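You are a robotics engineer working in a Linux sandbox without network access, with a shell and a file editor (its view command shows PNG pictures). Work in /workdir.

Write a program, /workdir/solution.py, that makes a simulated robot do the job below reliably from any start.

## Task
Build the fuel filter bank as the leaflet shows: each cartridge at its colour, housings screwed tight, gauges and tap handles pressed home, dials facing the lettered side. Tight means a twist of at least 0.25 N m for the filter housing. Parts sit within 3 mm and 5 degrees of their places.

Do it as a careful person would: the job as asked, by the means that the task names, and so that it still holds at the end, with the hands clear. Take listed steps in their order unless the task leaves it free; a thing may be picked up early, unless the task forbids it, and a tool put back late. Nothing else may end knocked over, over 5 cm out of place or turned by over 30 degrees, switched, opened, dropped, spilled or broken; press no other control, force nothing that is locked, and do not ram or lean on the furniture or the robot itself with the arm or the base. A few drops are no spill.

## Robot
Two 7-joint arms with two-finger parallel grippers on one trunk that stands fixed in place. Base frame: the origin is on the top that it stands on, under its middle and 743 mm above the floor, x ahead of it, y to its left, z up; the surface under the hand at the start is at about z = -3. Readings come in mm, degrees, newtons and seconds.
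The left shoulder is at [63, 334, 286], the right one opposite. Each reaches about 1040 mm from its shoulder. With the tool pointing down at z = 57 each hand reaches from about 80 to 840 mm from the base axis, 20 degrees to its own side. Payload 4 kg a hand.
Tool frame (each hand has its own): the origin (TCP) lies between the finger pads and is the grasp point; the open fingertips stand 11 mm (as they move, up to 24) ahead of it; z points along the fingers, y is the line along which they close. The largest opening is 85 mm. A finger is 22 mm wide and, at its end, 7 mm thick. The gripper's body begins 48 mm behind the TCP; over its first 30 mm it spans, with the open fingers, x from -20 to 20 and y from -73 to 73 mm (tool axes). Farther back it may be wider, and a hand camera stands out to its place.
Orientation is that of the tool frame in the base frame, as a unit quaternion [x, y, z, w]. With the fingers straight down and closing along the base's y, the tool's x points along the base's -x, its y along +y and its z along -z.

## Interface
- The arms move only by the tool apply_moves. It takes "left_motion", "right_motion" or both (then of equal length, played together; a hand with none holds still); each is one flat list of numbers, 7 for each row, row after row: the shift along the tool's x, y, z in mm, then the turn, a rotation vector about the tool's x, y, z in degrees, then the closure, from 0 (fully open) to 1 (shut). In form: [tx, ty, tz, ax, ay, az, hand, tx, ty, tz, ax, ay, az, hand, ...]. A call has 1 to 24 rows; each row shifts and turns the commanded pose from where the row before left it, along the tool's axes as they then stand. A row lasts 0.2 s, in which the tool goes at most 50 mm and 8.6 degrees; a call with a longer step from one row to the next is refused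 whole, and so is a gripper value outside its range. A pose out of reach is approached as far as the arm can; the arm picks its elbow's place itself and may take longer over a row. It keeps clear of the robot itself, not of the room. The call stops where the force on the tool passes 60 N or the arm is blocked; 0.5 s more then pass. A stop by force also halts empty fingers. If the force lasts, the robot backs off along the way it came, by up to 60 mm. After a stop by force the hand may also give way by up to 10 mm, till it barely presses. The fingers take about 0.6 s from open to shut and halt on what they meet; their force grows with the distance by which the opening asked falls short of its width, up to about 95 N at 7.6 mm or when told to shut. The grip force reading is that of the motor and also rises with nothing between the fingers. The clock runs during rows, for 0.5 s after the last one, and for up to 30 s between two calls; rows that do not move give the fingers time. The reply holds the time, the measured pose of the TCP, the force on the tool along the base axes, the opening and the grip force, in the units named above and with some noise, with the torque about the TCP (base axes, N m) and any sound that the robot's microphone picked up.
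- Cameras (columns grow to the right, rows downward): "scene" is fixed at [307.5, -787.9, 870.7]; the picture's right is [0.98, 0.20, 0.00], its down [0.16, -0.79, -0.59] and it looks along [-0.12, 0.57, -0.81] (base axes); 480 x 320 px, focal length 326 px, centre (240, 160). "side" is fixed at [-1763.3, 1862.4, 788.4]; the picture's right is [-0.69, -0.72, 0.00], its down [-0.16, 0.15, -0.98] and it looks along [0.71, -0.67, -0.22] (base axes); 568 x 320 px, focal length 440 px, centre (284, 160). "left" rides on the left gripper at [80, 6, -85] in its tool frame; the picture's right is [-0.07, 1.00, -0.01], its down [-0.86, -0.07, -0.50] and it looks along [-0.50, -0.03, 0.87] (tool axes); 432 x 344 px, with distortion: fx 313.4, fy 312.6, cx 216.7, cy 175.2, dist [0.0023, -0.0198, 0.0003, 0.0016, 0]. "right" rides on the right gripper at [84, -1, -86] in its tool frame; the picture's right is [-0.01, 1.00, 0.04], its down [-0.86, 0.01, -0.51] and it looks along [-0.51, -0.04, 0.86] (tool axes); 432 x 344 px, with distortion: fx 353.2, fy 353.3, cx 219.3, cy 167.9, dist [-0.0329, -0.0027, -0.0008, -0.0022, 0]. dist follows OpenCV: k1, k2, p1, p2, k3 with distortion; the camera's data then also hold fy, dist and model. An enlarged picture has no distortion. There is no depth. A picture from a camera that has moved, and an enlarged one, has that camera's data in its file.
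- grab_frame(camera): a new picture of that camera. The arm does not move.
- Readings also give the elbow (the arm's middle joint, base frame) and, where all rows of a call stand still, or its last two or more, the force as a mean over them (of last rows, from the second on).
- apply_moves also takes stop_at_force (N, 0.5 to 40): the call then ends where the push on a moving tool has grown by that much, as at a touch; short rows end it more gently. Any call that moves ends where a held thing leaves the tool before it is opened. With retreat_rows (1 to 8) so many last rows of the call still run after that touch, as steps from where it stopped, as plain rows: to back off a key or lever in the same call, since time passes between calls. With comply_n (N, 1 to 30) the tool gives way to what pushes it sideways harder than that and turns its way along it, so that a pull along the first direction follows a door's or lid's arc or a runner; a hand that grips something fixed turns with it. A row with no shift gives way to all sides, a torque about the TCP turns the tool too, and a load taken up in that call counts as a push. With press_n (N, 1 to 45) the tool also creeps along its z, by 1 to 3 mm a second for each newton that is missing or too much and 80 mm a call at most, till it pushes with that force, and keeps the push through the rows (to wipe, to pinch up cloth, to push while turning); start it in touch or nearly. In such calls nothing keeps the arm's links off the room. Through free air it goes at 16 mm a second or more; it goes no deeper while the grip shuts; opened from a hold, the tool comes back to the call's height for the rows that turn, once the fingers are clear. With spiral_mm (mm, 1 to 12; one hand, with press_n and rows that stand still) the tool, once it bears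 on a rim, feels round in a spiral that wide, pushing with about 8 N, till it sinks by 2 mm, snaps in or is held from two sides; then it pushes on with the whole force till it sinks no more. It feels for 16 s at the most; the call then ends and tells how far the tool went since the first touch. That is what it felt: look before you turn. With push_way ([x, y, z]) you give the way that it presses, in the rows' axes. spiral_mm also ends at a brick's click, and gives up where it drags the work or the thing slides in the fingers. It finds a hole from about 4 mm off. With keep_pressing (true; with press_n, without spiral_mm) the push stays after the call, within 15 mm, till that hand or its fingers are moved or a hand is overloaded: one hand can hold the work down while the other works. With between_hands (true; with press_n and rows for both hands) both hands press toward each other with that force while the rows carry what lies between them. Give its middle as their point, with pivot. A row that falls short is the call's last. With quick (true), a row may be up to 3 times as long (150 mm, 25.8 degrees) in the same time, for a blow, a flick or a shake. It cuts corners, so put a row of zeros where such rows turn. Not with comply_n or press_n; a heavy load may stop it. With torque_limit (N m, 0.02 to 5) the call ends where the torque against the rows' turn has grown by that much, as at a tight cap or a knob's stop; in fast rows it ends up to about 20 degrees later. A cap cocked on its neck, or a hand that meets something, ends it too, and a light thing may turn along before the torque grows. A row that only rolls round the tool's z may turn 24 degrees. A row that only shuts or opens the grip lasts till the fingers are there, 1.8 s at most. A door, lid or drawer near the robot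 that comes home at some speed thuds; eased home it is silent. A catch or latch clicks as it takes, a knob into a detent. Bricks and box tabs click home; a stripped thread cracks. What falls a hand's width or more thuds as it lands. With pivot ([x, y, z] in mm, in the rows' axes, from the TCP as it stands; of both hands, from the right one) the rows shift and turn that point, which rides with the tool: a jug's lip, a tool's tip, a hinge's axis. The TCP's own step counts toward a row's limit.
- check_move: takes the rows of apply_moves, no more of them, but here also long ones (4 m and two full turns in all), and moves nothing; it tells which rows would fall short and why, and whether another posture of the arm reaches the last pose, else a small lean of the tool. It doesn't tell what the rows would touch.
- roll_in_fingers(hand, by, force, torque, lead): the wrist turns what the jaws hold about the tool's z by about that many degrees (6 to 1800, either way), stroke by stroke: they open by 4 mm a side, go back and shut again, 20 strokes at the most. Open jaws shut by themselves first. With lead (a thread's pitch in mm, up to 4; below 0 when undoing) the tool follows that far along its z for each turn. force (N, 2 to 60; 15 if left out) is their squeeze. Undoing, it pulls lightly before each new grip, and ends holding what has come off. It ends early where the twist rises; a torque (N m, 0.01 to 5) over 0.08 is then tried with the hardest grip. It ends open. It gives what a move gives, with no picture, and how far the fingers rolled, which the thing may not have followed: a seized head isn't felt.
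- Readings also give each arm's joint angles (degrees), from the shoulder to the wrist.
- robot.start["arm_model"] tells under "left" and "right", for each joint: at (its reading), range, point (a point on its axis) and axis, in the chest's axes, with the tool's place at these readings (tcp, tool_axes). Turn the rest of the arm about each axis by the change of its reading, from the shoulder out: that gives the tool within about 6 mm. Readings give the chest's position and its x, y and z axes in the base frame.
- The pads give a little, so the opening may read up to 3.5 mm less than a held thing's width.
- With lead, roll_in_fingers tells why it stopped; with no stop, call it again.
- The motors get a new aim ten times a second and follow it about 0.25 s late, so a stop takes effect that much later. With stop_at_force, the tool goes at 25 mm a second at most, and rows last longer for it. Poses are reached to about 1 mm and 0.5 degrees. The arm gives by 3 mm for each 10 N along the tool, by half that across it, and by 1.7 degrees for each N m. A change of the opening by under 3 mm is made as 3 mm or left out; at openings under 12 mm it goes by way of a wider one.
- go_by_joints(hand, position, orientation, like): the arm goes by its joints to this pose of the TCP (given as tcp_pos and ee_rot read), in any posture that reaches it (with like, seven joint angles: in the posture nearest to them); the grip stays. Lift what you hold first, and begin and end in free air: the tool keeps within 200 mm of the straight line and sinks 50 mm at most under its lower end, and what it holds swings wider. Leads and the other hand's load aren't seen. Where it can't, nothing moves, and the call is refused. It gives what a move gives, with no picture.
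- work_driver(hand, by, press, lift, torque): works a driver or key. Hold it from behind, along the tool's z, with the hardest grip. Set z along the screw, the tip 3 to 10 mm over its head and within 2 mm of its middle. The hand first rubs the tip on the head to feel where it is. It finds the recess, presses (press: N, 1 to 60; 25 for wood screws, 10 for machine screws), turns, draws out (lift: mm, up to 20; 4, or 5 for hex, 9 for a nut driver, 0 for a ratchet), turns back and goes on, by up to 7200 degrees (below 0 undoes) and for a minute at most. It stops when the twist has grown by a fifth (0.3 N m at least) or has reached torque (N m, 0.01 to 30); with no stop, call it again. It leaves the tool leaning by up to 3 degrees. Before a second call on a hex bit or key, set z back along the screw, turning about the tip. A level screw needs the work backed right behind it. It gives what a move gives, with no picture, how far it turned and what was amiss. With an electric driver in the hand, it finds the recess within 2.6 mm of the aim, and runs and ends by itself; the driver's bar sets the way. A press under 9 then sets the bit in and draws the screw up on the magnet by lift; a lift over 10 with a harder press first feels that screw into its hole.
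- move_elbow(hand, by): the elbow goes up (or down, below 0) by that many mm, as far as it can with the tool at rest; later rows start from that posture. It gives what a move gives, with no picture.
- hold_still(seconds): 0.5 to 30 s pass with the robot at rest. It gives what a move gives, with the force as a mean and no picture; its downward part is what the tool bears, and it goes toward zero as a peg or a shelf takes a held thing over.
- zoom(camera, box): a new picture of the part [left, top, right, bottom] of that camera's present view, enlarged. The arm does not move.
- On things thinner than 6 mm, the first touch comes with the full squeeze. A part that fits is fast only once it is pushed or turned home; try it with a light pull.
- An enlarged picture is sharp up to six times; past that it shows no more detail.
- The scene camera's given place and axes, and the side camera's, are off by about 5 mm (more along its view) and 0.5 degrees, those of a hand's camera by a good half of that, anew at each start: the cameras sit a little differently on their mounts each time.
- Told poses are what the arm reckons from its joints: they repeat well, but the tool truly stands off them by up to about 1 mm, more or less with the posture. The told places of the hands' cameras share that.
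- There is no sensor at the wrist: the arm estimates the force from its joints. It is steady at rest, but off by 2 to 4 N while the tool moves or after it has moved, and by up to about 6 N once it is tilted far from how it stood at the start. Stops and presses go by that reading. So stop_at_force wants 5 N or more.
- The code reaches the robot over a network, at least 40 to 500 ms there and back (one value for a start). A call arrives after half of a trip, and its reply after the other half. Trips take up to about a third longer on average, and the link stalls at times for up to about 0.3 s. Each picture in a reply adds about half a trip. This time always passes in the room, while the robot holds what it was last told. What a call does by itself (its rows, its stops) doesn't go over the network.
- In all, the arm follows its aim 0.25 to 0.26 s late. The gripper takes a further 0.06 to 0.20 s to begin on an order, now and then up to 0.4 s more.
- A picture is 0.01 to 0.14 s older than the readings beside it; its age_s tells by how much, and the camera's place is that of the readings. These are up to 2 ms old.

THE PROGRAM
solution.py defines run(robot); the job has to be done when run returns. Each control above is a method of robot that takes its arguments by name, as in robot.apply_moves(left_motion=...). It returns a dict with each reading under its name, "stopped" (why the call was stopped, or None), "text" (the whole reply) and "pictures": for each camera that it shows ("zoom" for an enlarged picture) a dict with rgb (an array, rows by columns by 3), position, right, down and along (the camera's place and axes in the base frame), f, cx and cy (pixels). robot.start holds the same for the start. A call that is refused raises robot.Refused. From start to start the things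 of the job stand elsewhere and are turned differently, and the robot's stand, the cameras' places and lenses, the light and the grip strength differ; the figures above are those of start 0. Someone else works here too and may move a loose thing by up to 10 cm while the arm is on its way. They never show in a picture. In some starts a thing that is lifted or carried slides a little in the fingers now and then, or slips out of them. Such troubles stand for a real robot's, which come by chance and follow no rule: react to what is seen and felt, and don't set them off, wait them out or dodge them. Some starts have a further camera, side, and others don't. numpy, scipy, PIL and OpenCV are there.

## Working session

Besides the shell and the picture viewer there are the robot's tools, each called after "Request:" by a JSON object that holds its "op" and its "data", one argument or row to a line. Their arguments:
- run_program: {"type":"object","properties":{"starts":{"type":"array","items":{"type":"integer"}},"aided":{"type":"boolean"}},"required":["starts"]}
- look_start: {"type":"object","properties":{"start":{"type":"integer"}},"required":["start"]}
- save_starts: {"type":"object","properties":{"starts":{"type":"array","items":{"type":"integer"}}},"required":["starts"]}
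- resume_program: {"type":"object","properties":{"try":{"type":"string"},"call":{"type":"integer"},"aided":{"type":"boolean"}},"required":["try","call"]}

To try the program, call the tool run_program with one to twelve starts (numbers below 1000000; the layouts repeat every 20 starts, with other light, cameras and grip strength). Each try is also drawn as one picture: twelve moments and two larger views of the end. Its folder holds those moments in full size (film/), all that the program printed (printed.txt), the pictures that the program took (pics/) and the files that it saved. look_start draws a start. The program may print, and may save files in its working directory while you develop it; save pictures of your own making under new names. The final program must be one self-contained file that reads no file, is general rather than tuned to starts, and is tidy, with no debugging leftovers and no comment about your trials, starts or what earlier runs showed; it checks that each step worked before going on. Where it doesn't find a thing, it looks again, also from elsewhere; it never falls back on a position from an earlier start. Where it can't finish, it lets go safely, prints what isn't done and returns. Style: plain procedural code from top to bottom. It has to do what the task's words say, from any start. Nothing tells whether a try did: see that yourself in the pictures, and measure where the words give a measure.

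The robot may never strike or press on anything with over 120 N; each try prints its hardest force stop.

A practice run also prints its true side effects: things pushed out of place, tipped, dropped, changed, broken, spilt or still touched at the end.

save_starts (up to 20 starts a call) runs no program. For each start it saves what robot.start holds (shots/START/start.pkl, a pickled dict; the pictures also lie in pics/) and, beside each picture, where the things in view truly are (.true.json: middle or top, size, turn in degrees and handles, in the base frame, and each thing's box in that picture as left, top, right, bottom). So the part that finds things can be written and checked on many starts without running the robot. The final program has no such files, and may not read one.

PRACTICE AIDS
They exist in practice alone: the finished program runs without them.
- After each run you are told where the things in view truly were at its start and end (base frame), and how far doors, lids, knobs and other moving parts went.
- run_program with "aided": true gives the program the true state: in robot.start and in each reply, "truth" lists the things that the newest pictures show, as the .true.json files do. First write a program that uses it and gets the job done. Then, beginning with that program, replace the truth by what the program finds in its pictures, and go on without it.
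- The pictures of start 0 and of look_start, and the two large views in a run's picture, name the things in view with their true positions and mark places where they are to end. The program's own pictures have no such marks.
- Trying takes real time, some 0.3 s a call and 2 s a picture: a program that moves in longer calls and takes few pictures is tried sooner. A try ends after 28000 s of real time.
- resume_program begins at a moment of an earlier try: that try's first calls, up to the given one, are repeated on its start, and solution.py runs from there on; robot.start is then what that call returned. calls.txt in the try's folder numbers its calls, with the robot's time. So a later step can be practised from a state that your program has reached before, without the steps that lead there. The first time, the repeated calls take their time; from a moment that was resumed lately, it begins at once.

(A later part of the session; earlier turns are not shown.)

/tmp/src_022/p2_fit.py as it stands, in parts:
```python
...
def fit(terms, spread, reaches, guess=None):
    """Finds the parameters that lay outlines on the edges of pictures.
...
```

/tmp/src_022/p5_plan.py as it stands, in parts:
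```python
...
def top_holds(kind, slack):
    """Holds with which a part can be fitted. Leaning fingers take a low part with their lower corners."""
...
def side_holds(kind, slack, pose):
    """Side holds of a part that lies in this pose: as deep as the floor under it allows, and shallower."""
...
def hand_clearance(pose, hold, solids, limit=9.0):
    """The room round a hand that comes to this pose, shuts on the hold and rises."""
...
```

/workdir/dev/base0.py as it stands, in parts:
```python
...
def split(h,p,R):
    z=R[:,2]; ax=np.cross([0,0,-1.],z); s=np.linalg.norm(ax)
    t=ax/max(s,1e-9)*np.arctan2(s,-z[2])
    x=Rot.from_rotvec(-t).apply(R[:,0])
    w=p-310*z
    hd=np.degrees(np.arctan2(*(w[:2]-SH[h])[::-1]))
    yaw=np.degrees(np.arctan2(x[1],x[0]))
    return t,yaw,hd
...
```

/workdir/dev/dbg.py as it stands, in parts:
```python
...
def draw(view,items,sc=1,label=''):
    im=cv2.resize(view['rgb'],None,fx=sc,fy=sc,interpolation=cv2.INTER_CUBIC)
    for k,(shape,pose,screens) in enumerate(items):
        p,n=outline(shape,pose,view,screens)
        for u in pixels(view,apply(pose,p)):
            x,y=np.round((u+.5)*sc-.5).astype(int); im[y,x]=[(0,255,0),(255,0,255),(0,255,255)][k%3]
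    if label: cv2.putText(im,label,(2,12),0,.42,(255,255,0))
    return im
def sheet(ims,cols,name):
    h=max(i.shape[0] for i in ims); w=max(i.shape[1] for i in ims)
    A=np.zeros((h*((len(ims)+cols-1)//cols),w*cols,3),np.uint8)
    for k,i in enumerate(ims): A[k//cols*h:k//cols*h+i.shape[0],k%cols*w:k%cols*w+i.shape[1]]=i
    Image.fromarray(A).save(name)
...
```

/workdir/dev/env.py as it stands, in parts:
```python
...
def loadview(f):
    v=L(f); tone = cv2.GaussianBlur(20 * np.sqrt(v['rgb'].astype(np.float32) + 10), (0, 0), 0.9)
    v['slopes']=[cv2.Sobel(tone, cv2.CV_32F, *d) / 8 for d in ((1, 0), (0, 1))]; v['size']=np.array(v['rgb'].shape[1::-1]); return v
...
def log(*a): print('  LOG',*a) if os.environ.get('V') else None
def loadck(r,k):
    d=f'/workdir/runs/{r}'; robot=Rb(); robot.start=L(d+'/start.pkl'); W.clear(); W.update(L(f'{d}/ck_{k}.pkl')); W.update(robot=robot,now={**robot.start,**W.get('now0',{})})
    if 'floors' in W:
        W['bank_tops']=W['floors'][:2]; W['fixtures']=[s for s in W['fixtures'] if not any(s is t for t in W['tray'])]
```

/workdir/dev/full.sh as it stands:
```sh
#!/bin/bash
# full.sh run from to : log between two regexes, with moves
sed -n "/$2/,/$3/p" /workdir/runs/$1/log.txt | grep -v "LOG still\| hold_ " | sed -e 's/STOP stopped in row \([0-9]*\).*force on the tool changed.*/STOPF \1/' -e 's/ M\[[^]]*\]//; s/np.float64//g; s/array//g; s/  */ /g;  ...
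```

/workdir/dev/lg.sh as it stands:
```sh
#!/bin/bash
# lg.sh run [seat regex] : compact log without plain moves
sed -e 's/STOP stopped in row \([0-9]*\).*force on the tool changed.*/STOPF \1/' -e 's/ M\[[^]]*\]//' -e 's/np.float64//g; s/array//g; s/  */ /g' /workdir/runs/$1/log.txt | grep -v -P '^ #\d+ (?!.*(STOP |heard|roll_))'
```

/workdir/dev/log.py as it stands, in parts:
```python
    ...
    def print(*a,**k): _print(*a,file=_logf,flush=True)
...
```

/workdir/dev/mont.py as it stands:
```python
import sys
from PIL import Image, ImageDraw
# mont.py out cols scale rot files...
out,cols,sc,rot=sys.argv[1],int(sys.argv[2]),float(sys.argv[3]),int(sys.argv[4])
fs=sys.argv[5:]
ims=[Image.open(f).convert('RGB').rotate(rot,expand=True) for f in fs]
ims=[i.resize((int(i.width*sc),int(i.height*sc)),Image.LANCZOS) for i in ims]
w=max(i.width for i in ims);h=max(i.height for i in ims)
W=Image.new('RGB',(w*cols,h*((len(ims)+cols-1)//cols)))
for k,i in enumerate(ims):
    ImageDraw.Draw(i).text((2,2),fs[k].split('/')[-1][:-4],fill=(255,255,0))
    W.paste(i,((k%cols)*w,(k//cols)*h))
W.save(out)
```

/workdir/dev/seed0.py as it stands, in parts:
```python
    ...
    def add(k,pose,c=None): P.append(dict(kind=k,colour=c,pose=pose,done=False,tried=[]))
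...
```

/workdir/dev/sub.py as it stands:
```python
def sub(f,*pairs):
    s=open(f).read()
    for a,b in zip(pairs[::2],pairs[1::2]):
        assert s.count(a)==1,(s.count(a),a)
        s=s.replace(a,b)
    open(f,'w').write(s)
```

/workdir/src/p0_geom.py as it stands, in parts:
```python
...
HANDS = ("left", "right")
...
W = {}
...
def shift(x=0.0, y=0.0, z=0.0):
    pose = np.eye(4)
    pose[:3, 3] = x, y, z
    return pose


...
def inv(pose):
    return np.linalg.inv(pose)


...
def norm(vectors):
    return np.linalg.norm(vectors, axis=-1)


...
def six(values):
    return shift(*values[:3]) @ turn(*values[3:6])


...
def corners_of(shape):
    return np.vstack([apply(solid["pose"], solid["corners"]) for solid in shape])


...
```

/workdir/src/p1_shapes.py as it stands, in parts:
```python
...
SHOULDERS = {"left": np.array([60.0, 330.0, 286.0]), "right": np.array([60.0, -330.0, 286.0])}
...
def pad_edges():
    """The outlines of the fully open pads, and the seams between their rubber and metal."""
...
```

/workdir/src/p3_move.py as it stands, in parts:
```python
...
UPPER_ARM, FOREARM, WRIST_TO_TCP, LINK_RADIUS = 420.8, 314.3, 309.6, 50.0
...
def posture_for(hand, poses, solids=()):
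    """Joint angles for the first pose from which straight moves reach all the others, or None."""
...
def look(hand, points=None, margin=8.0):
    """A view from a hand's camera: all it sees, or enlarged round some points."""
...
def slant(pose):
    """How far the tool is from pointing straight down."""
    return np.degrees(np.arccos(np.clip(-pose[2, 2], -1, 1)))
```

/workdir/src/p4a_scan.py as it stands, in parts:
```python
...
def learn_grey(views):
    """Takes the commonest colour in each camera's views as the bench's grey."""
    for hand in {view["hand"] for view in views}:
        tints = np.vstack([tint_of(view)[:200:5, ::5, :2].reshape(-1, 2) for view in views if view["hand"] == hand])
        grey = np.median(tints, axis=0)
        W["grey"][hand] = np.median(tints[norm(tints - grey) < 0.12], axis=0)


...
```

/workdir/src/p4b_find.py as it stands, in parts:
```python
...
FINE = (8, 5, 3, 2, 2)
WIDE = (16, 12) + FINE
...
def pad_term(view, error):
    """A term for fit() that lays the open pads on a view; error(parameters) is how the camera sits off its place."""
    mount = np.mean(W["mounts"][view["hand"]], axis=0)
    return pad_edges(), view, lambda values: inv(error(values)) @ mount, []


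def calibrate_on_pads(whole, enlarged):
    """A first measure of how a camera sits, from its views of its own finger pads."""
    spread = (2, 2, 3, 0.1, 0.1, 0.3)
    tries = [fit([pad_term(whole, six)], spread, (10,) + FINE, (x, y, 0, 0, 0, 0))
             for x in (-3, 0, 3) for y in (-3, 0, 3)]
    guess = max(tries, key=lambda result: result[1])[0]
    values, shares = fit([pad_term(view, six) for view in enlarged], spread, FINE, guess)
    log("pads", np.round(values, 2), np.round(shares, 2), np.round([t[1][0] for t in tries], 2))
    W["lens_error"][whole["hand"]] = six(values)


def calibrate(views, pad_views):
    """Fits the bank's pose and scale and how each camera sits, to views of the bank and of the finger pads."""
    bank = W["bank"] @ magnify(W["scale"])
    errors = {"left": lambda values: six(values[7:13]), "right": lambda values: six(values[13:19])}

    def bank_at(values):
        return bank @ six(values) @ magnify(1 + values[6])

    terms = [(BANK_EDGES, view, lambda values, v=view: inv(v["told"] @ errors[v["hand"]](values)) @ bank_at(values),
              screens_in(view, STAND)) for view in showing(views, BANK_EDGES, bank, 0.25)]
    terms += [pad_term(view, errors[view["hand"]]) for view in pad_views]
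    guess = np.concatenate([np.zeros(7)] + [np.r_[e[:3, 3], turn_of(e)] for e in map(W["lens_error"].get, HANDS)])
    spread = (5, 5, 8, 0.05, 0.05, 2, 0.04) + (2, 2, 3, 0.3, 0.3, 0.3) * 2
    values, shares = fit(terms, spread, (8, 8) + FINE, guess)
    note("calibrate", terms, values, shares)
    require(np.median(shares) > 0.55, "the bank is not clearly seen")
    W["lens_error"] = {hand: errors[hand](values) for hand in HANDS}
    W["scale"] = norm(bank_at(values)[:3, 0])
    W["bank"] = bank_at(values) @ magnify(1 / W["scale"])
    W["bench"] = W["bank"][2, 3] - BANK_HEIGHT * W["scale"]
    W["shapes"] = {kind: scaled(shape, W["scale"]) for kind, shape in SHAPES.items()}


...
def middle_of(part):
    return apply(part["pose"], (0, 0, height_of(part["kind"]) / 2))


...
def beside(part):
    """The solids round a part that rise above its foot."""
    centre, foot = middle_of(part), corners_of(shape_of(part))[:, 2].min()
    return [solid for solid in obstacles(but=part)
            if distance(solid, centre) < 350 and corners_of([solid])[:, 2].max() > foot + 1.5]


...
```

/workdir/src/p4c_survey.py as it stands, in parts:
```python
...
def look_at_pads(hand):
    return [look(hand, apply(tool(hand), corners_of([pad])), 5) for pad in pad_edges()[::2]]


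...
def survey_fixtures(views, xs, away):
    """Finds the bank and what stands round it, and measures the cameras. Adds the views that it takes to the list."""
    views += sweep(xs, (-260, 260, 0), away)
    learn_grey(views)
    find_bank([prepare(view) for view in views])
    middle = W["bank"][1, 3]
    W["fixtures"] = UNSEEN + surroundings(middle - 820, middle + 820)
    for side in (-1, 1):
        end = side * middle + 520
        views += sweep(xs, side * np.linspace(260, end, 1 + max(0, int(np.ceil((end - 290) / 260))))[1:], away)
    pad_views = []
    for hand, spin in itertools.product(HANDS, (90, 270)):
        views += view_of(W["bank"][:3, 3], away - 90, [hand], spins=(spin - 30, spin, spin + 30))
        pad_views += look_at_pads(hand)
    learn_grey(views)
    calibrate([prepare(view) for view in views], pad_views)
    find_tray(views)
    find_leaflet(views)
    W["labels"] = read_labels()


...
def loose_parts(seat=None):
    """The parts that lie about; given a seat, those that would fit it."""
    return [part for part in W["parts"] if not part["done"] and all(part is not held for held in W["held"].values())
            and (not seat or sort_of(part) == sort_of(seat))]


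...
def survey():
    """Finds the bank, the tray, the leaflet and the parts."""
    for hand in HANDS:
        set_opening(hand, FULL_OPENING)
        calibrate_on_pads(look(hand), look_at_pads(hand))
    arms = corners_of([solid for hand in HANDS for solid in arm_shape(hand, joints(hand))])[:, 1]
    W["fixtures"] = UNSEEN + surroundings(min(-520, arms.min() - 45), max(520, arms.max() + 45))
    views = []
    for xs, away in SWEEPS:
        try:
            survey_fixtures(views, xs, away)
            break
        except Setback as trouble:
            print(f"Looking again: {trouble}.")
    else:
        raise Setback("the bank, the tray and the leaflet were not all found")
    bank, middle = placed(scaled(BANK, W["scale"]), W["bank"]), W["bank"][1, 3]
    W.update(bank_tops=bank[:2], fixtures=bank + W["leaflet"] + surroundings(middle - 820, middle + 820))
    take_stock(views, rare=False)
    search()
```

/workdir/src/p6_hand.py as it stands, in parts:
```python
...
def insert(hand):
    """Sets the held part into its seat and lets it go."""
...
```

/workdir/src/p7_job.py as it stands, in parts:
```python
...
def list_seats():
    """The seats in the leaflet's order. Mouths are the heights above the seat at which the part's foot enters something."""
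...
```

```bash
cd /workdir; bash dev/lg.sh 023_start29 | sed -n '1,/SEAT 0/p' | grep -i "handle" | cut -c1-150; python3 - <<'EOF'
import json,glob
for s in (9,3):
    seen=set()
    for f in glob.glob(f'/workdir/shots/{s}/pics/*.true.json'):
        d=json.load(open(f)); d=d if isinstance(d,list) else d.get('things',d)
        for t in d:
            if 'handle' in t['name'] and t['name'] not in seen: seen.add(t['name']); print(s,{k:t[k] for k in t if k in('name','centre','yaw','tilt')})
EOF
grep -H "FIT calibrate\|LOG pads" runs/02[23]*/log.txt | sed 's/runs.//; s/.log.txt//; s/  */ /g' | python3 -c "
import sys,re
for l in sys.stdin:
    a=re.findall(r'\[([^]]*)\]',l)
    if l.startswith('022') and l[9:11] not in ('28','32'): continue
    if 'pads' in l: print(l[:11],'pads',a[0],'|',a[1])
    else: print(l[:11],'CAL',' '.join(a[0].split()[7:]),'|',' '.join(a[1].split()[-12:]))"
```

```text
 LOG candidate ('handle', 'red') [ 779. -434. 5.] 0.77
 LOG candidate ('handle', 'green') [161. 382. -0.] 0.47
 LOG confirm handle [161. 382. -0.] [0.94] [ 0.3 0.9 -0.2] [-0. -0. 0.]
022_start28 pads -0.76 3.15 -0.79 -0.02 0.05 0.18 | 0.99 0.93
022_start28 pads -2.19 -2.93 2.02 0.03 0. 0.15 | 0.98 0.98
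022_start28 CAL -0.81 3.26 -1.15 0.04 0.04 0.13 -1.84 -2.17 1.61 0.47 -0.07 0.09 | 0.98 0.96 0.98 0.91 0.98 0.91 0.98 0.94 0.99 1. 0.99 0.99
022_start32 pads -2.04 -3.22 -2.77 0.03 0.03 0.16 | 0.95 0.96
022_start32 pads  0.87 -2.96 -1.57 0.06 -0.07 -0.21 | 0.92 0.89
022_start32 CAL -2.02 -3.2 -3.19 0.1 0.12 0.15 1.23 -2.31 -1.9 0.31 -0.21 -0.17 | 0.98 0.94 0.95 0.86 0.92 0.96 0.94 0.97 0.95 0.89 0.95 0.89
023_start21 pads  1.24 3.13 1.39 -0.02 -0.05 -0.31 | 0.98 0.93
023_start21 pads 2.12 3.72 1. 0.01 0.02 0.12 | 0.65 0.77
023_start21 CAL 1.88 2.89 1.46 -0.23 -0.27 -0.26 1.73 1.4 6.39 0.26 0.17 0.09 | 0.92 0.88 0.97 0.82 0.96 0.93 0.95 0.96 0.99 0.96 0.95 0.97
023_start23 pads -1.57 -1.9 3.84 0.01 -0.06 -0.13 | 0.97 0.99
023_start23 pads -2.34 3.38 2.25 -0.05 -0.02 0.03 | 0.89 0.97
023_start23 CAL -1.58 -1.88 3.94 0. -0.02 -0.01 -2.32 2.83 2.24 -0.38 0.04 -0. | 0.98 0.91 0.95 0.88 0.98 0.99 0.98 0.99 0.88 0.96 0.89 0.95
023_start25 pads  0.94 1.44 -0.06 -0.03 0.02 0.02 | 0.99 0.96
023_start25 pads  1.67 -0.1 3.27 -0.05 0.02 0.07 | 0.99 0.98
023_start25 CAL 0.59 1.29 -0.1 -0.09 0.22 -0.05 1.84 -0.49 3.52 -0.19 0.03 0.05 | 0.95 0.85 0.97 0.91 0.98 0.94 0.99 0.94 1. 0.99 1. 0.98
023_start26 pads  0.4 0.49 0.79 -0.03 -0.03 -0.39 | 0.94 0.87
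023_start26 pads -1.62 0.1 3.18 -0. -0. 0.12 | 0.98 0.99
023_start26 CAL 0.66 0.51 0.72 -0.01 -0.16 -0.34 -1.45 0.01 3.2 0.01 0.04 0.27 | 0.96 0.93 0.84 0.81 0.94 0.88 0.95 0.89 0.98 0.98 0.99 0.99
023_start27 pads -2.04 -3.02 0.79 0.05 -0.05 -0.22 | 0.97 0.95
023_start27 pads -1.23 6.76 2.38 -0.04 0.03 0.18 | 0.74 0.75
023_start27 CAL -1.87 -2.25 0.58 0.41 -0.19 -0.25 -1.56 7.1 2.19 0.23 0.15 0.08 | 0.98 0.93 0.87 0.7 0.96 0.96 0.96 0.94 0.75 0.75 0.76 0.72
023_start29 pads  0.61 -0.21 4.73 -0.01 0.02 0.11 | 0.98 0.9 
023_start29 pads  3.03 -0.85 1.58 -0.03 0.08 0.07 | 0.92 0.89
023_start29 CAL 0.66 -0.37 4.49 -0.06 0.14 0.15 2.74 -1.08 1.48 -0.26 0.22 0.08 | 0.93 0.77 0.94 0.88 0.99 0.89 0.99 0.91 0.93 0.86 0.93 0.88
023_start30 pads  0.91 -0.35 -5.29 0.01 0.01 -0.19 | 0.93 0.95
023_start30 pads -3.31 0.05 3.09 0.01 -0.08 -0.03 | 0.81 0.69
023_start30 CAL 0.76 -0.46 -5.24 0.1 0.02 -0.18 -1.91 -0.12 3.67 0.03 -0.63 0.3 | 0.97 0.89 0.98 0.91 0.93 0.92 0.93 0.95 0.89 0.68 0.9 0.64
```

```bash
cd /workdir; cat > /tmp/t.py <<'EOF'
exec(open('/workdir/dev/env.py').read())
ims=[]
for r in ('023_start27','023_start30','023_start21'):
    loadck(r,0); fs=sorted(glob.glob(f'runs/{r}/views/*.pkl'))[:6]; V=[loadview(f) for f in fs][3:]
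    spread=(2,2,3,.1,.1,.3); res=[]; t=time.time()
    for g in itertools.product((-3,0,3),(-4.5,-1.5,1.5,4.5),(-4,0,4)):
        res.append(fit([pad_term(v,six) for v in V[1:]],spread,WIDE,g+(0,0,0)))
    res.sort(key=lambda x:-sum(x[1])); print(r,time.time()-t,W['lens_error']['right'][:3,3])
    for v,s in res[:16:2]: print('  ',v,np.round(s,2))
    for v in V[1:]:
        m=np.mean(W['mounts']['right'],0)
        ims.append(draw(v,[(pad_edges(),inv(W['lens_error']['right'])@m,[]),(pad_edges(),inv(six(res[0][0]))@m,[])],1))
sheet(ims[:4],2,'/tmp/m.png')
EOF
python3 /tmp/t.py
```

```text
023_start27 0.5454990863800049 [-1.56  7.1   2.19]
   [-1.33  6.61  2.31 -0.04  0.02  0.04] [0.74 0.67]
   [-0.49  3.32  6.15 -0.03  0.01  0.13] [0.75 0.5 ]
   [-0.38  6.42  0.38 -0.04  0.01  0.06] [0.62 0.49]
   [-3.48  2.08  3.04 -0.02 -0.02  0.22] [0.25 0.71]
   [ 1.31  2.09  3.37 -0.03  0.04  0.01] [0.61 0.25]
   [ 2.29  1.54  1.93 -0.02  0.04  0.05] [0.57 0.26]
   [-3.43 -0.1   1.85 -0.01 -0.02  0.09] [0.21 0.61]
   [-3.24  0.94 -0.03 -0.01 -0.02  0.24] [0.24 0.57]
023_start30 0.5169062614440918 [-1.91 -0.12  3.67]
   [-3.9   0.32  5.25 -0.   -0.1   0.05] [0.94 0.99]
   [-3.25  0.01  3.18  0.01 -0.07  0.  ] [0.81 0.69]
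   [-3.17 -0.73  4.81  0.01 -0.07 -0.03] [0.81 0.64]
   [-2.04  4.01  5.35 -0.01 -0.03 -0.15] [0.55 0.69]
   [-3.69  2.45 -2.23 -0.01 -0.06 -0.03] [0.64 0.57]
   [-1.83 -0.7  -1.06  0.01 -0.03 -0.07] [0.81 0.35]
   [-1.82 -0.7  -1.07  0.01 -0.03 -0.06] [0.81 0.34]
   [-0.85 -2.91  0.82  0.02 -0.02 -0.14] [0.76 0.33]
023_start21 0.5021934509277344 [1.73 1.4  6.39]
   [1.92 1.   6.56 0.03 0.04 0.09] [0.91 0.96]
   [1.92 1.   6.56 0.03 0.04 0.09] [0.91 0.96]
   [2.92 0.68 4.64 0.02 0.03 0.08] [0.94 0.61]
   [2.21 3.96 0.88 0.01 0.03 0.12] [0.65 0.77]
   [ 2.88 -0.41  6.77  0.02  0.04  0.13] [0.72 0.64]
   [ 2.26  5.   -1.16 -0.    0.03  0.09] [0.59 0.7 ]
   [3.13 2.36 1.45 0.   0.03 0.15] [0.69 0.57]
   [-0.86  5.64  4.89 -0.01  0.01  0.01] [0.46 0.49]
```

View /tmp/m.png

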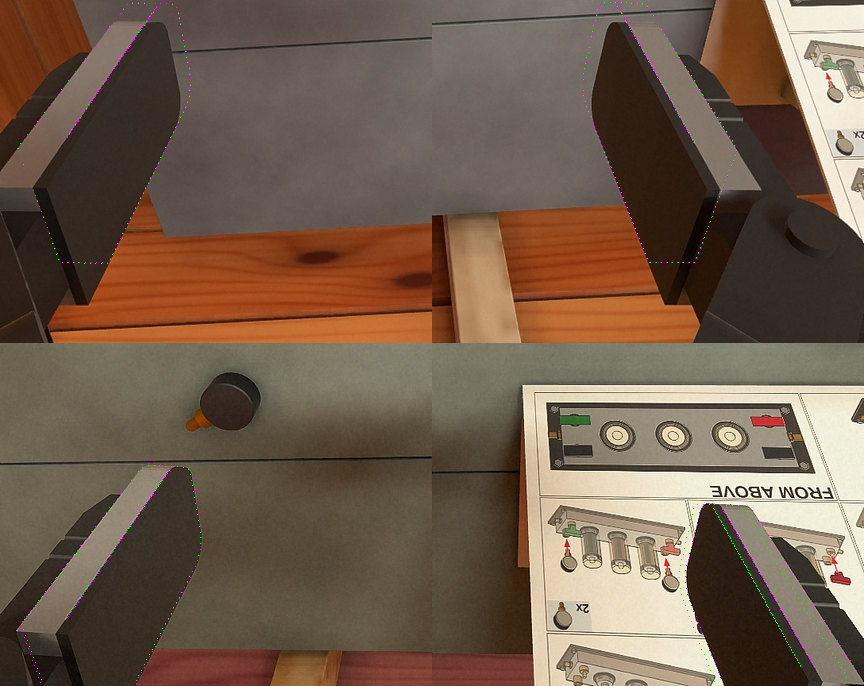

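```bash
cd /workdir; cat > /tmp/ed.py <<'EOF'
import sys; sys.path.insert(0,'/workdir/dev')
from sub import sub
s=open('src/p4b_find.py').read()
a=s.index('def calibrate_on_pads'); b=s.index('def calibrate(')
s=s[:a]+'''def calibrate_on_pads(views):
    """A first measure of how a camera sits, from its views of its own finger pads."""
    terms, spread = [pad_term(view, six) for view in views], (3, 3, 4, 0.1, 0.1, 0.3)
    across, along = np.arange(-7.5, 8, 2.5), range(-12, 13, 3)
    tries = [fit(terms, spread, (16, 12, 8, 5, 3), (*offset, 0, 0, 0))
             for offset in itertools.product(across, across, along)]
    tries = [fit(terms, spread, FINE, values) for values, _ in sorted(tries, key=lambda t: -sum(t[1]))[:20]]
    values, shares = max(tries, key=lambda t: sum(t[1]))
    log("pads", np.round(values, 2), np.round(shares, 2), sum(norm(t[0] - values) < 0.5 for t in tries))
    W["lens_error"][views[0]["hand"]] = six(values)


'''+s[b:]
open('src/p4b_find.py','w').write(s)
sub('src/p4c_survey.py','calibrate_on_pads(look(hand), look_at_pads(hand))','calibrate_on_pads([look(hand)] + look_at_pads(hand))',
'corners_of([pad])), 5)','corners_of([pad])), 8)',
'''    learn_grey(views)
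    calibrate([''','''    for hand in HANDS:
        calibrate_on_pads([view for view in pad_views if view["hand"] == hand])
    learn_grey(views)
    calibrate([''')
sub('src/p4b_find.py','(2, 2, 3, 0.3, 0.3, 0.3) * 2','(3, 3, 4, 0.3, 0.3, 0.3) * 2')
EOF
python3 /tmp/ed.py; cat > /tmp/t.py <<'EOF'
exec(open('/workdir/dev/env.py').read())
os.environ['V']='1'
for r in sys.argv[1:]:
    loadck(r,0); fs=sorted(glob.glob(f'runs/{r}/views/*.pkl')); V=[loadview(f) for f in fs if int(f[-8:-4])<W['n']]
    old=dict(W['lens_error'])
    for h,vs in zip(HANDS,(V[:3],V[3:6])):
        t=time.time(); print(r[-2:],h[0],old[h][:3,3],end=''); calibrate_on_pads(vs)
    if r[-2:] in ('27','30'): calibrate_on_pads([v for v in V[6:] if v['hand']=='right' and v['f']>400][:4])
EOF
python3 /tmp/t.py 023_start27 023_start30 023_start21 023_start29 022_start32 > /tmp/a.txt & python3 /tmp/t.py 023_start23 023_start25 023_start26 022_start28 020_start22 020_start24; wait; cat /tmp/a.txt
```

```text
23 l [-1.58 -1.88  3.94]  LOG pads [-1.61 -1.85  3.93  0.01 -0.03 -0.05] [0.99 0.98 0.99] 20
23 r [-2.32  2.83  2.24]  LOG pads [-2.22  3.33  2.14 -0.05 -0.01  0.  ] [0.95 0.89 0.97] 16
25 l [ 0.59  1.29 -0.1 ]  LOG pads [ 1.05  1.36 -0.07 -0.03  0.02  0.01] [0.97 0.99 0.96] 20
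25 r [ 1.84 -0.49  3.52]  LOG pads [ 1.82 -0.2   3.4  -0.04  0.05  0.11] [0.99 0.99 0.98] 20
26 l [0.66 0.51 0.72]  LOG pads [ 0.33  0.47  0.75 -0.02 -0.01 -0.35] [0.89 0.95 0.86] 20
26 r [-1.45  0.01  3.2 ]  LOG pads [-1.51 -0.03  3.28  0.    0.01  0.15] [0.99 0.98 0.99] 20
28 l [-0.81  3.26 -1.15]  LOG pads [-0.75  3.12 -1.1  -0.01  0.04  0.16] [0.96 0.98 0.93] 20
28 r [-1.84 -2.17  1.61]  LOG pads [-1.99 -2.95  2.05  0.03  0.01  0.07] [0.98 0.98 0.98] 20
22 l [ 4.28 -0.33 -2.19]  LOG pads [ 4.25 -0.81 -1.95  0.02 -0.04  0.13] [0.98 0.93 0.99] 20
22 r [-3.1   4.42  2.75]  LOG pads [-3.48  4.77  2.69 -0.04 -0.03  0.04] [0.92 0.87 0.92] 20
24 l [ 0.75 -3.32  3.  ]  LOG pads [ 1.1  -3.62  3.28  0.04  0.07 -0.15] [0.98 0.96 0.98] 20
24 r [ 0.58 -0.73  4.75]  LOG pads [ 0.43 -0.44  4.68 -0.05 -0.05 -0.14] [0.97 0.94 0.99] 12
27 l [-1.87 -2.25  0.58]  LOG pads [-2.15 -2.95  1.08  0.05 -0.05 -0.28] [0.97 0.97 0.95] 20
27 r [-1.56  7.1   2.19]  LOG pads [-1.54  3.92  7.29 -0.03  0.05  0.02] [0.93 0.91 0.95] 20
  LOG pads [-1.55  3.91  7.31 -0.05  0.06  0.04] [0.9  0.94 0.9  0.92] 13
30 l [ 0.76 -0.46 -5.24]  LOG pads [ 0.77 -0.53 -5.26  0.02  0.01 -0.22] [0.95 0.93 0.95] 20
30 r [-1.91 -0.12  3.67]  LOG pads [-3.85  0.28  5.3  -0.   -0.12  0.07] [0.97 0.94 0.99] 19
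  LOG pads [-3.74  0.29  5.3  -0.   -0.15  0.12] [0.95 1.   0.95 1.  ] 20
21 l [1.88 2.89 1.46]  LOG pads [ 1.36  3.17  1.4  -0.02 -0.05 -0.36] [0.96 0.97 0.93] 20
21 r [1.73 1.4  6.39]  LOG pads [1.94 1.   6.58 0.04 0.04 0.1 ] [0.96 0.93 0.96] 20
29 l [ 0.66 -0.37  4.49]  LOG pads [ 0.82 -0.29  4.53 -0.01  0.03  0.15] [0.96 0.99 0.89] 18
29 r [ 2.74 -1.08  1.48]  LOG pads [ 3.04 -0.68  1.38 -0.03  0.07  0.1 ] [0.9  0.92 0.89] 20
32 l [-2.02 -3.2  -3.19]  LOG pads [-1.94 -3.41 -2.99  0.02  0.05  0.13] [0.97 0.95 0.97] 20
32 r [ 1.23 -2.31 -1.9 ]  LOG pads [ 0.9  -2.84 -1.71  0.06 -0.07 -0.23] [0.9  0.92 0.9 ] 20
```

```bash
cd /workdir; cat > /tmp/t2.py <<'EOF'
exec(open('/workdir/dev/env.py').read())
r='023_start29'; loadck(r,0); fs=sorted(glob.glob(f'runs/{r}/views/*.pkl')); V=[loadview(f) for f in fs if int(f[-8:-4])<W['n']]
V=[v for v in V[6:] if v['f']<400]
sheet([cv2.resize(draw(v,[],1,str(v['n'])),None,fx=.75,fy=.75,interpolation=cv2.INTER_AREA) for v in V],5,'/tmp/m.png')
EOF
python3 /tmp/t2.py
```

```text
(no output)
```

View /tmp/m.png

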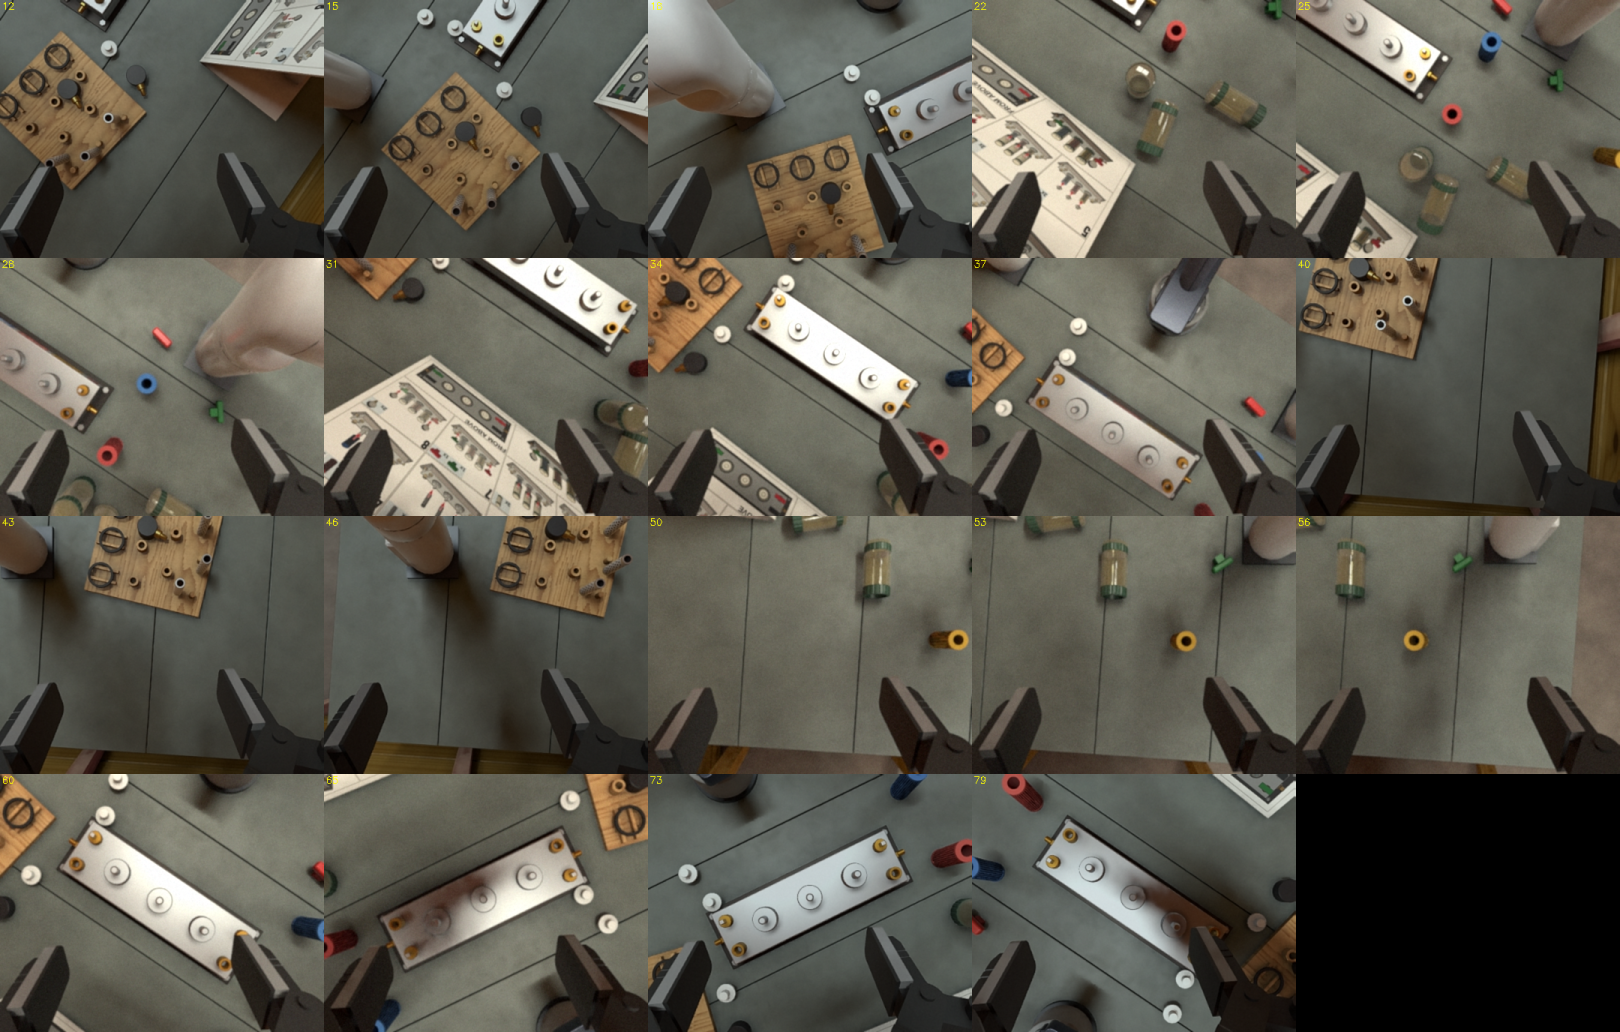

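```bash
cd /workdir; cat > /tmp/t.py <<'EOF'
exec(open('/workdir/dev/env.py').read())
import collections
loadck('023_start23',15)
seat=list_seats()[15]; part=loose_parts(seat)[0]; part['seat']=seat
print(part['pose'], W['bank'][:3,3], seat['pose'][:3,3]); print([(p['kind'],middle_of(p).round()) for p in loose_parts()])
kind='handle'; around=beside(part)
for hold in top_holds(kind,16)+side_holds(kind,16,part['pose']):
    at=part['pose']@hold['pose']
    if slant(at)<50:
        gap=hand_clearance(at,hold,around)
        span=[round(norm(p[:3,3]-WRIST_TO_TCP*p[:3,2]-SHOULDERS['left'])) for p in (at@shift(z=-60),at,shift(z=100)@at)]
        print(hold['top'],hold['tilt'],hold['spin'],round(hold['width']),round(slant(at)),round(gap,1),span,[posture_for(h,[at@shift(z=-60),at,shift(z=100)@at]) is not None for h in HANDS])
print(W['robot'].start['arm_model']['left']['range'])
EOF
python3 /tmp/t.py; grep "PLAN ('handle" runs/020_start23/log.txt
```

```text
[[  0.99  -0.     0.15 170.56]
 [  0.15   0.    -0.99 405.31]
 [  0.     1.     0.     0.81]
 [  0.     0.     0.     1.  ]] [280.14 -49.52  26.83] [265.39  84.6   37.09]
[('handle', array([172., 393.,   1.])), ('handle', array([264., 189.,   1.])), ('gauge', array([ 304., -529.,    2.])), ('gauge', array([ 337., -394.,   11.]))]
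False 90 90 42 0 6.6 [163, 134, 191] [False, False]
False 90 90 42 0 6.6 [165, 135, 193] [False, False]
False 90 90 42 0 6.6 [167, 136, 195] [False, False]
False 105 90 42 15 9.0 [207, 177, 219] [False, False]
False 105 90 42 15 9.0 [208, 178, 221] [False, False]
False 75 90 42 15 0.0 [163, 133, 185] [False, True]
False 75 90 42 15 0.0 [164, 134, 187] [False, True]
False 120 90 42 30 9.0 [270, 239, 259] [False, False]
False 60 90 42 30 0.0 [204, 174, 201] [False, True]
False -90 270 42 0 6.6 [163, 134, 191] [False, False]
False -90 270 42 0 6.6 [165, 135, 193] [False, False]
False -90 270 42 0 6.6 [167, 136, 195] [False, False]
False -105 270 42 15 9.0 [207, 177, 219] [False, False]
False -105 270 42 15 9.0 [208, 178, 221] [False, False]
False -75 270 42 15 0.0 [163, 133, 185] [False, True]
False -75 270 42 15 0.0 [164, 134, 187] [False, True]
False -120 270 42 30 9.0 [270, 239, 259] [False, False]
False -60 270 42 30 0.0 [204, 174, 201] [False, True]
False 90 90 15 0 9.0 [169, 140, 196] [False, False]
False 90 90 15 0 9.0 [171, 141, 198] [False, False]
False 90 90 15 0 9.0 [173, 142, 201] [False, False]
False -90 270 15 0 9.0 [169, 140, 196] [False, False]
False -90 270 15 0 9.0 [171, 141, 198] [False, False]
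False -90 270 15 0 9.0 [173, 142, 201] [False, False]
[[-175.0, 175.0], [-126.0, 126.0], [-175.0, 175.0], [2.0, 145.0], [-175.0, 175.0], [-117.0, 117.0], [-175.0, 175.0]]
  LOG PLAN ('handle', 'red') left 154 [172. 393.   1.] {'width': np.float64(42.3), 'open': np.float64(58.3), 'tilt': -135, 'spin': 270, 'top': 0, 'rank': 0}
  LOG PLAN ('handle', 'green') right 113 [263. 189.   1.] {'width': np.float64(42.3), 'open': np.float64(58.3), 'tilt': -90, 'spin': 270, 'top': 0, 'rank': 0}
```

```bash
cd /workdir; bash dev/full.sh 023_start26 "SEAT 0" "SEAT 3" 170 | grep -v "^ #[0-9]* \(go_by\|apply\) . \(feel \)\?p.* $" | grep -v "candidate.* 0\.[0-3]" | cut -c1-150 | head -70; ls runs/023_start26/fits | grep onseat | head -8
```

```text
SEAT 0 ('ring' None) wall 598
CHECKPOINT 0 call 111
 LOG PLAN ('ring' None) left 25 [ 185. -182. 14.] {'width': (7.4) 'open': (13.4) 'tilt': 0 'spin': 90 'top': 1}
 LOG confirm ring [ 185. -182. 14.] [0.99] [-0.4 -0.5 0.2] [-0. -0. 0.]
 LOG ring depth [ 0.1 -0.3 -1. ]
 FIT in hand [ 0.26 -0.07 0.46 -0.12 0.04 -0.05 0. 0. 0. ] [0.95]
 FIT in hand [-0.06 0.04 0.22 -0.25 -0.11 0.01 0. 0. 0. ] [0.97]
 FIT seat [0.42 0.12 0.09] [0.89]
 LOG lowered ring [-0.2 0.1 30.4]
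 LOG on seat ring [ 0.1 -0.3 0.3] [ 0.9 0.5 -0. ] 0.99
SEAT 1 ('ring' None) wall 658
CHECKPOINT 1 call 141
 LOG PLAN ('ring' None) right 25 [108. -58. 14.] {'width': (7.4) 'open': (13.4) 'tilt': 0 'spin': 180 'top': 1}
 LOG confirm ring [108. -58. 14.] [0.99] [0.2 0.3 0.4] [ 0. 0. -0.]
 LOG ring depth [ 0.2 0.2 -1.2]
 FIT in hand [-0.2 -0.23 0.35 0.37 -0.6 -0.01 0. 0. 0. ] [0.96]
 FIT in hand [-0.07 -0.13 0.6 0.42 -0.84 -0.01 0. 0. 0. ] [0.92]
 FIT seat [-0.51 0.23 0.13] [0.81]
 LOG lowered ring [ 0.3 -0. 30. ]
 LOG on seat ring [-0.4 -0.1 8.2] [10.2 10.8 -0.1] 0.3
 LOG on seat ring [-0.1 0.3 6. ] [12.8 8.5 0.2] 0.28
 LOG on seat ring [-0.4 0.7 6.7] [ -7.8 -14.4 -0.5] 0.36
 LOG touched ring [-0.1 0.4 -4.1]
 LOG felt ring [-0.1 0.4 -4.1]
 LOG on seat ring [ 0.3 -0. -0.9] [-2.2 0. 0.1] 0.4
 LOG on seat ring [-0.8 -0. 2. ] [-7.5 7.7 0.2] 0.38
 LOG on seat ring [0.4 0.5 7.2] [-10.6 -12.3 -0.1] 0.31
 LOG touched ring [-0. -0.1 -4.2]
 LOG felt ring [-0. -0.1 -4.2]
 LOG on seat ring [-0.7 -0.1 6.5] [12.3 -6.3 -0.3] 0.36
 LOG on seat ring [-0.1 0.1 -1.1] [-6.2 3. -0. ] 0.4
 LOG on seat ring [-0.7 -0.2 -2.6] [-9.4 -1.8 -0.1] 0.33
 LOG touched ring [ 0.2 0.2 -4. ]
 LOG felt ring [ 0.2 0.2 -4. ]
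 LOG on seat ring [-0.1 -0. -1.1] [-1.9 -1.7 -0.1] 0.3
 LOG on seat ring [-0.7 -0.1 2. ] [-7.5 7.3 0.1] 0.4
 LOG on seat ring [0.3 0.5 6.1] [-11.2 -13.7 -0.1] 0.31
 #241 go_by l p[243.4 257.6 265.9] F[-0.9 0.3 1.7] w85.2 g0.1 heard: thud
 LOG perched 0.25416666666666665
Setback with a ring: the ring is not on its seat.
 LOG tray [0.47 0.47 0.49 0.47 0.28 0.23] [([220. -70.]) ([220. -70.]) ([221. -69.]) ([220. -70.]) ([218. -75.]) ([211. -76.])]
 LOG tray scale 1.0575920843651518 [220.23 -69.6 4.26] -59.021489974982
 LOG candidate ('ring' None) [ 255. -358. -3.] 0.94
 LOG PLAN ('ring' None) right 27 [ 144. -114. 14.] {'width': (7.4) 'open': (13.4) 'tilt': 0 'spin': 225 'top': 1}
 LOG confirm ring [ 144. -114. 14.] [0.97] [0.2 0.7 0.3] [-0. -0. -0.]
 LOG ring depth [-0.2 -0.4 -0.9]
 FIT in hand [-0.35 0.03 0.43 -0.01 -0.9 0.07 0. 0. 0. ] [0.87]
 FIT in hand [-0.18 0.11 0.48 -0.38 -0.47 0.04 0. 0. 0. ] [0.85]
 FIT seat [-0.75 -0.01 0.08] [0.78]
 LOG lowered ring [ 0.1 -0. 30.5]
 LOG on seat ring [-0.3 -0.2 0.8] [ 0.9 0.9 -0.1] 0.91
SEAT 2 ('ring' None) wall 1141
CHECKPOINT 2 call 352
 LOG PLAN ('ring' None) left 25 [ 255. -358. -3.] {'width': (7.4) 'open': (13.4) 'tilt': 0 'spin': 30 'top': 1}
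Setback with a ring: the left arm has no clear way.
 LOG PLAN ('ring' None) left 25 [ 255. -358. -3.] {'width': (7.4) 'open': (13.4) 'tilt': 0 'spin': 60 'top': 1}
 LOG confirm ring [ 255. -358. -3.] [0.97] [-0.9 -1.3 0.5] [-0. -0. 0.]
 LOG ring depth [-0.2 0.3 -0.9]
 FIT in hand [-0.81 0.26 0.37 0.33 0.12 -0.15 0. 0. 0. ] [0.93]
 FIT in hand [-0.1 -0.09 0.36 0.41 -0.01 -0.01 0. 0. 0. ] [0.96]
 FIT seat [ 0.33 -0.1 -0.03] [0.83]
 LOG lowered ring [-0. -0.1 30.3]
 LOG on seat ring [ 0.3 -0.5 6.5] [15.2 4.4 -0.8] 0.94
 #395 apply l feel p[283.9 225.3 55.9] F[1.1 0.9 1.6] w44.0 g0.2 STOPF 12
 LOG touched ring [ 0.2 -0. -0.4]
 #396 apply l {'press_n': 10} p[283.9 225.3 55.8] F[0.2 1.5 10.0] w44.3 g1.2 
 LOG felt ring [ 0.2 -0. -0.5]
 LOG on seat ring [ 0.9 0.1 -0.5] [ 2.4 -2.3 0. ] 0.77
SEAT 3 ('tube' None) wall 1249
0141_onseat.png
0174_onseat.png
0180_onseat.png
0183_onseat.png
0194_onseat.png
0198_onseat.png
0201_onseat.png
0212_onseat.png
```

```bash
cd /workdir; bash dev/full.sh 023_start26 "#160 " "#184 " 170; bash dev/full.sh 023_start26 "SEAT 2" "no clear way" 250; cd runs/023_start26/fits; python3 /workdir/dev/mont.py /tmp/m.png 3 1 0 016*seat.png 0174_onseat.png 0180_onseat.png; ls ../pics | sed -n 60,70p
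```

```text
 #160 go_by r p[101.1 -78.6 226.9] F[1.7 -0.6 -2.7] w7.1 g50.9 
 #161 go_by r p[287.7 283.1 153.8] F[0.3 0.1 -0.5] w7.1 g50.7 
 FIT in hand [-0.07 -0.13 0.6 0.42 -0.84 -0.01 0. 0. 0. ] [0.92]
 FIT seat [-0.51 0.23 0.13] [0.81]
 #164 apply r feel p[286.9 282.9 92.6] F[-0.6 0.2 -0.4] w7.1 g50.3 
 #165 apply r p[287.0 282.9 93.0] F[-0.6 0.0 -0.2] w7.1 g50.3 
 #167 apply r p[286.6 284.0 93.2] F[0.7 -0.3 -0.7] w7.1 g51.1 
 #169 apply r feel p[287.1 283.5 85.4] F[0.2 -0.1 -0.1] w7.1 g50.5 
 LOG lowered ring [ 0.3 -0. 30. ]
 #171 apply r p[287.1 283.6 85.7] F[0.2 -0.1 0.0] w12.7 g0.1 
 #172 apply r p[286.2 284.0 146.9] F[1.8 -0.5 -2.7] w12.7 g0.1 
 LOG on seat ring [-0.4 -0.1 8.2] [10.2 10.8 -0.1] 0.3
 #175 go_by r p[455.0 -103.0 356.8] F[2.6 1.5 -2.5] w12.7 g0.1 
 #176 go_by r p[252.6 -363.1 400.5] F[2.1 2.1 -2.0] w12.7 g0.1 
 #177 go_by l p[248.0 343.4 234.5] F[-1.0 1.3 -0.2] w13.6 g0.1 
 #178 apply l p[248.1 343.4 234.5] F[-1.0 1.3 -0.4] w84.9 g0.1 
 LOG on seat ring [-0.1 0.3 6. ] [12.8 8.5 0.2] 0.28
 #181 go_by l p[303.3 366.3 232.5] F[0.1 1.8 0.9] w84.9 g0.1 
 LOG on seat ring [-0.4 0.7 6.7] [ -7.8 -14.4 -0.5] 0.36
 #184 apply l p[303.3 366.2 232.6] F[0.0 1.7 1.0] w36.0 g0.0 
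SEAT 2 ('ring' None) wall 1141
CHECKPOINT 2 call 352
 LOG PLAN ('ring' None) left 25 [ 255. -358. -3.] {'width': (7.4) 'open': (13.4) 'tilt': 0 'spin': 30 'top': 1}
 #353 apply l p[97.1 861.8 262.9] F[-0.1 0.1 -1.7] w6.5 g0.1 
 #354 go_by r p[524.8 -56.7 320.3] F[0.3 0.1 -2.7] w13.6 g0.0 
 #355 go_by r p[369.0 -383.2 386.4] F[1.1 1.7 -1.9] w13.6 g0.0 
Setback with a ring: the left arm has no clear way.
082_zoom.png
083_zoom.json
083_zoom.png
086_left.json
086_left.png
087_zoom.json
087_zoom.png
088_zoom.json
088_zoom.png
094_right.json
094_right.png
```

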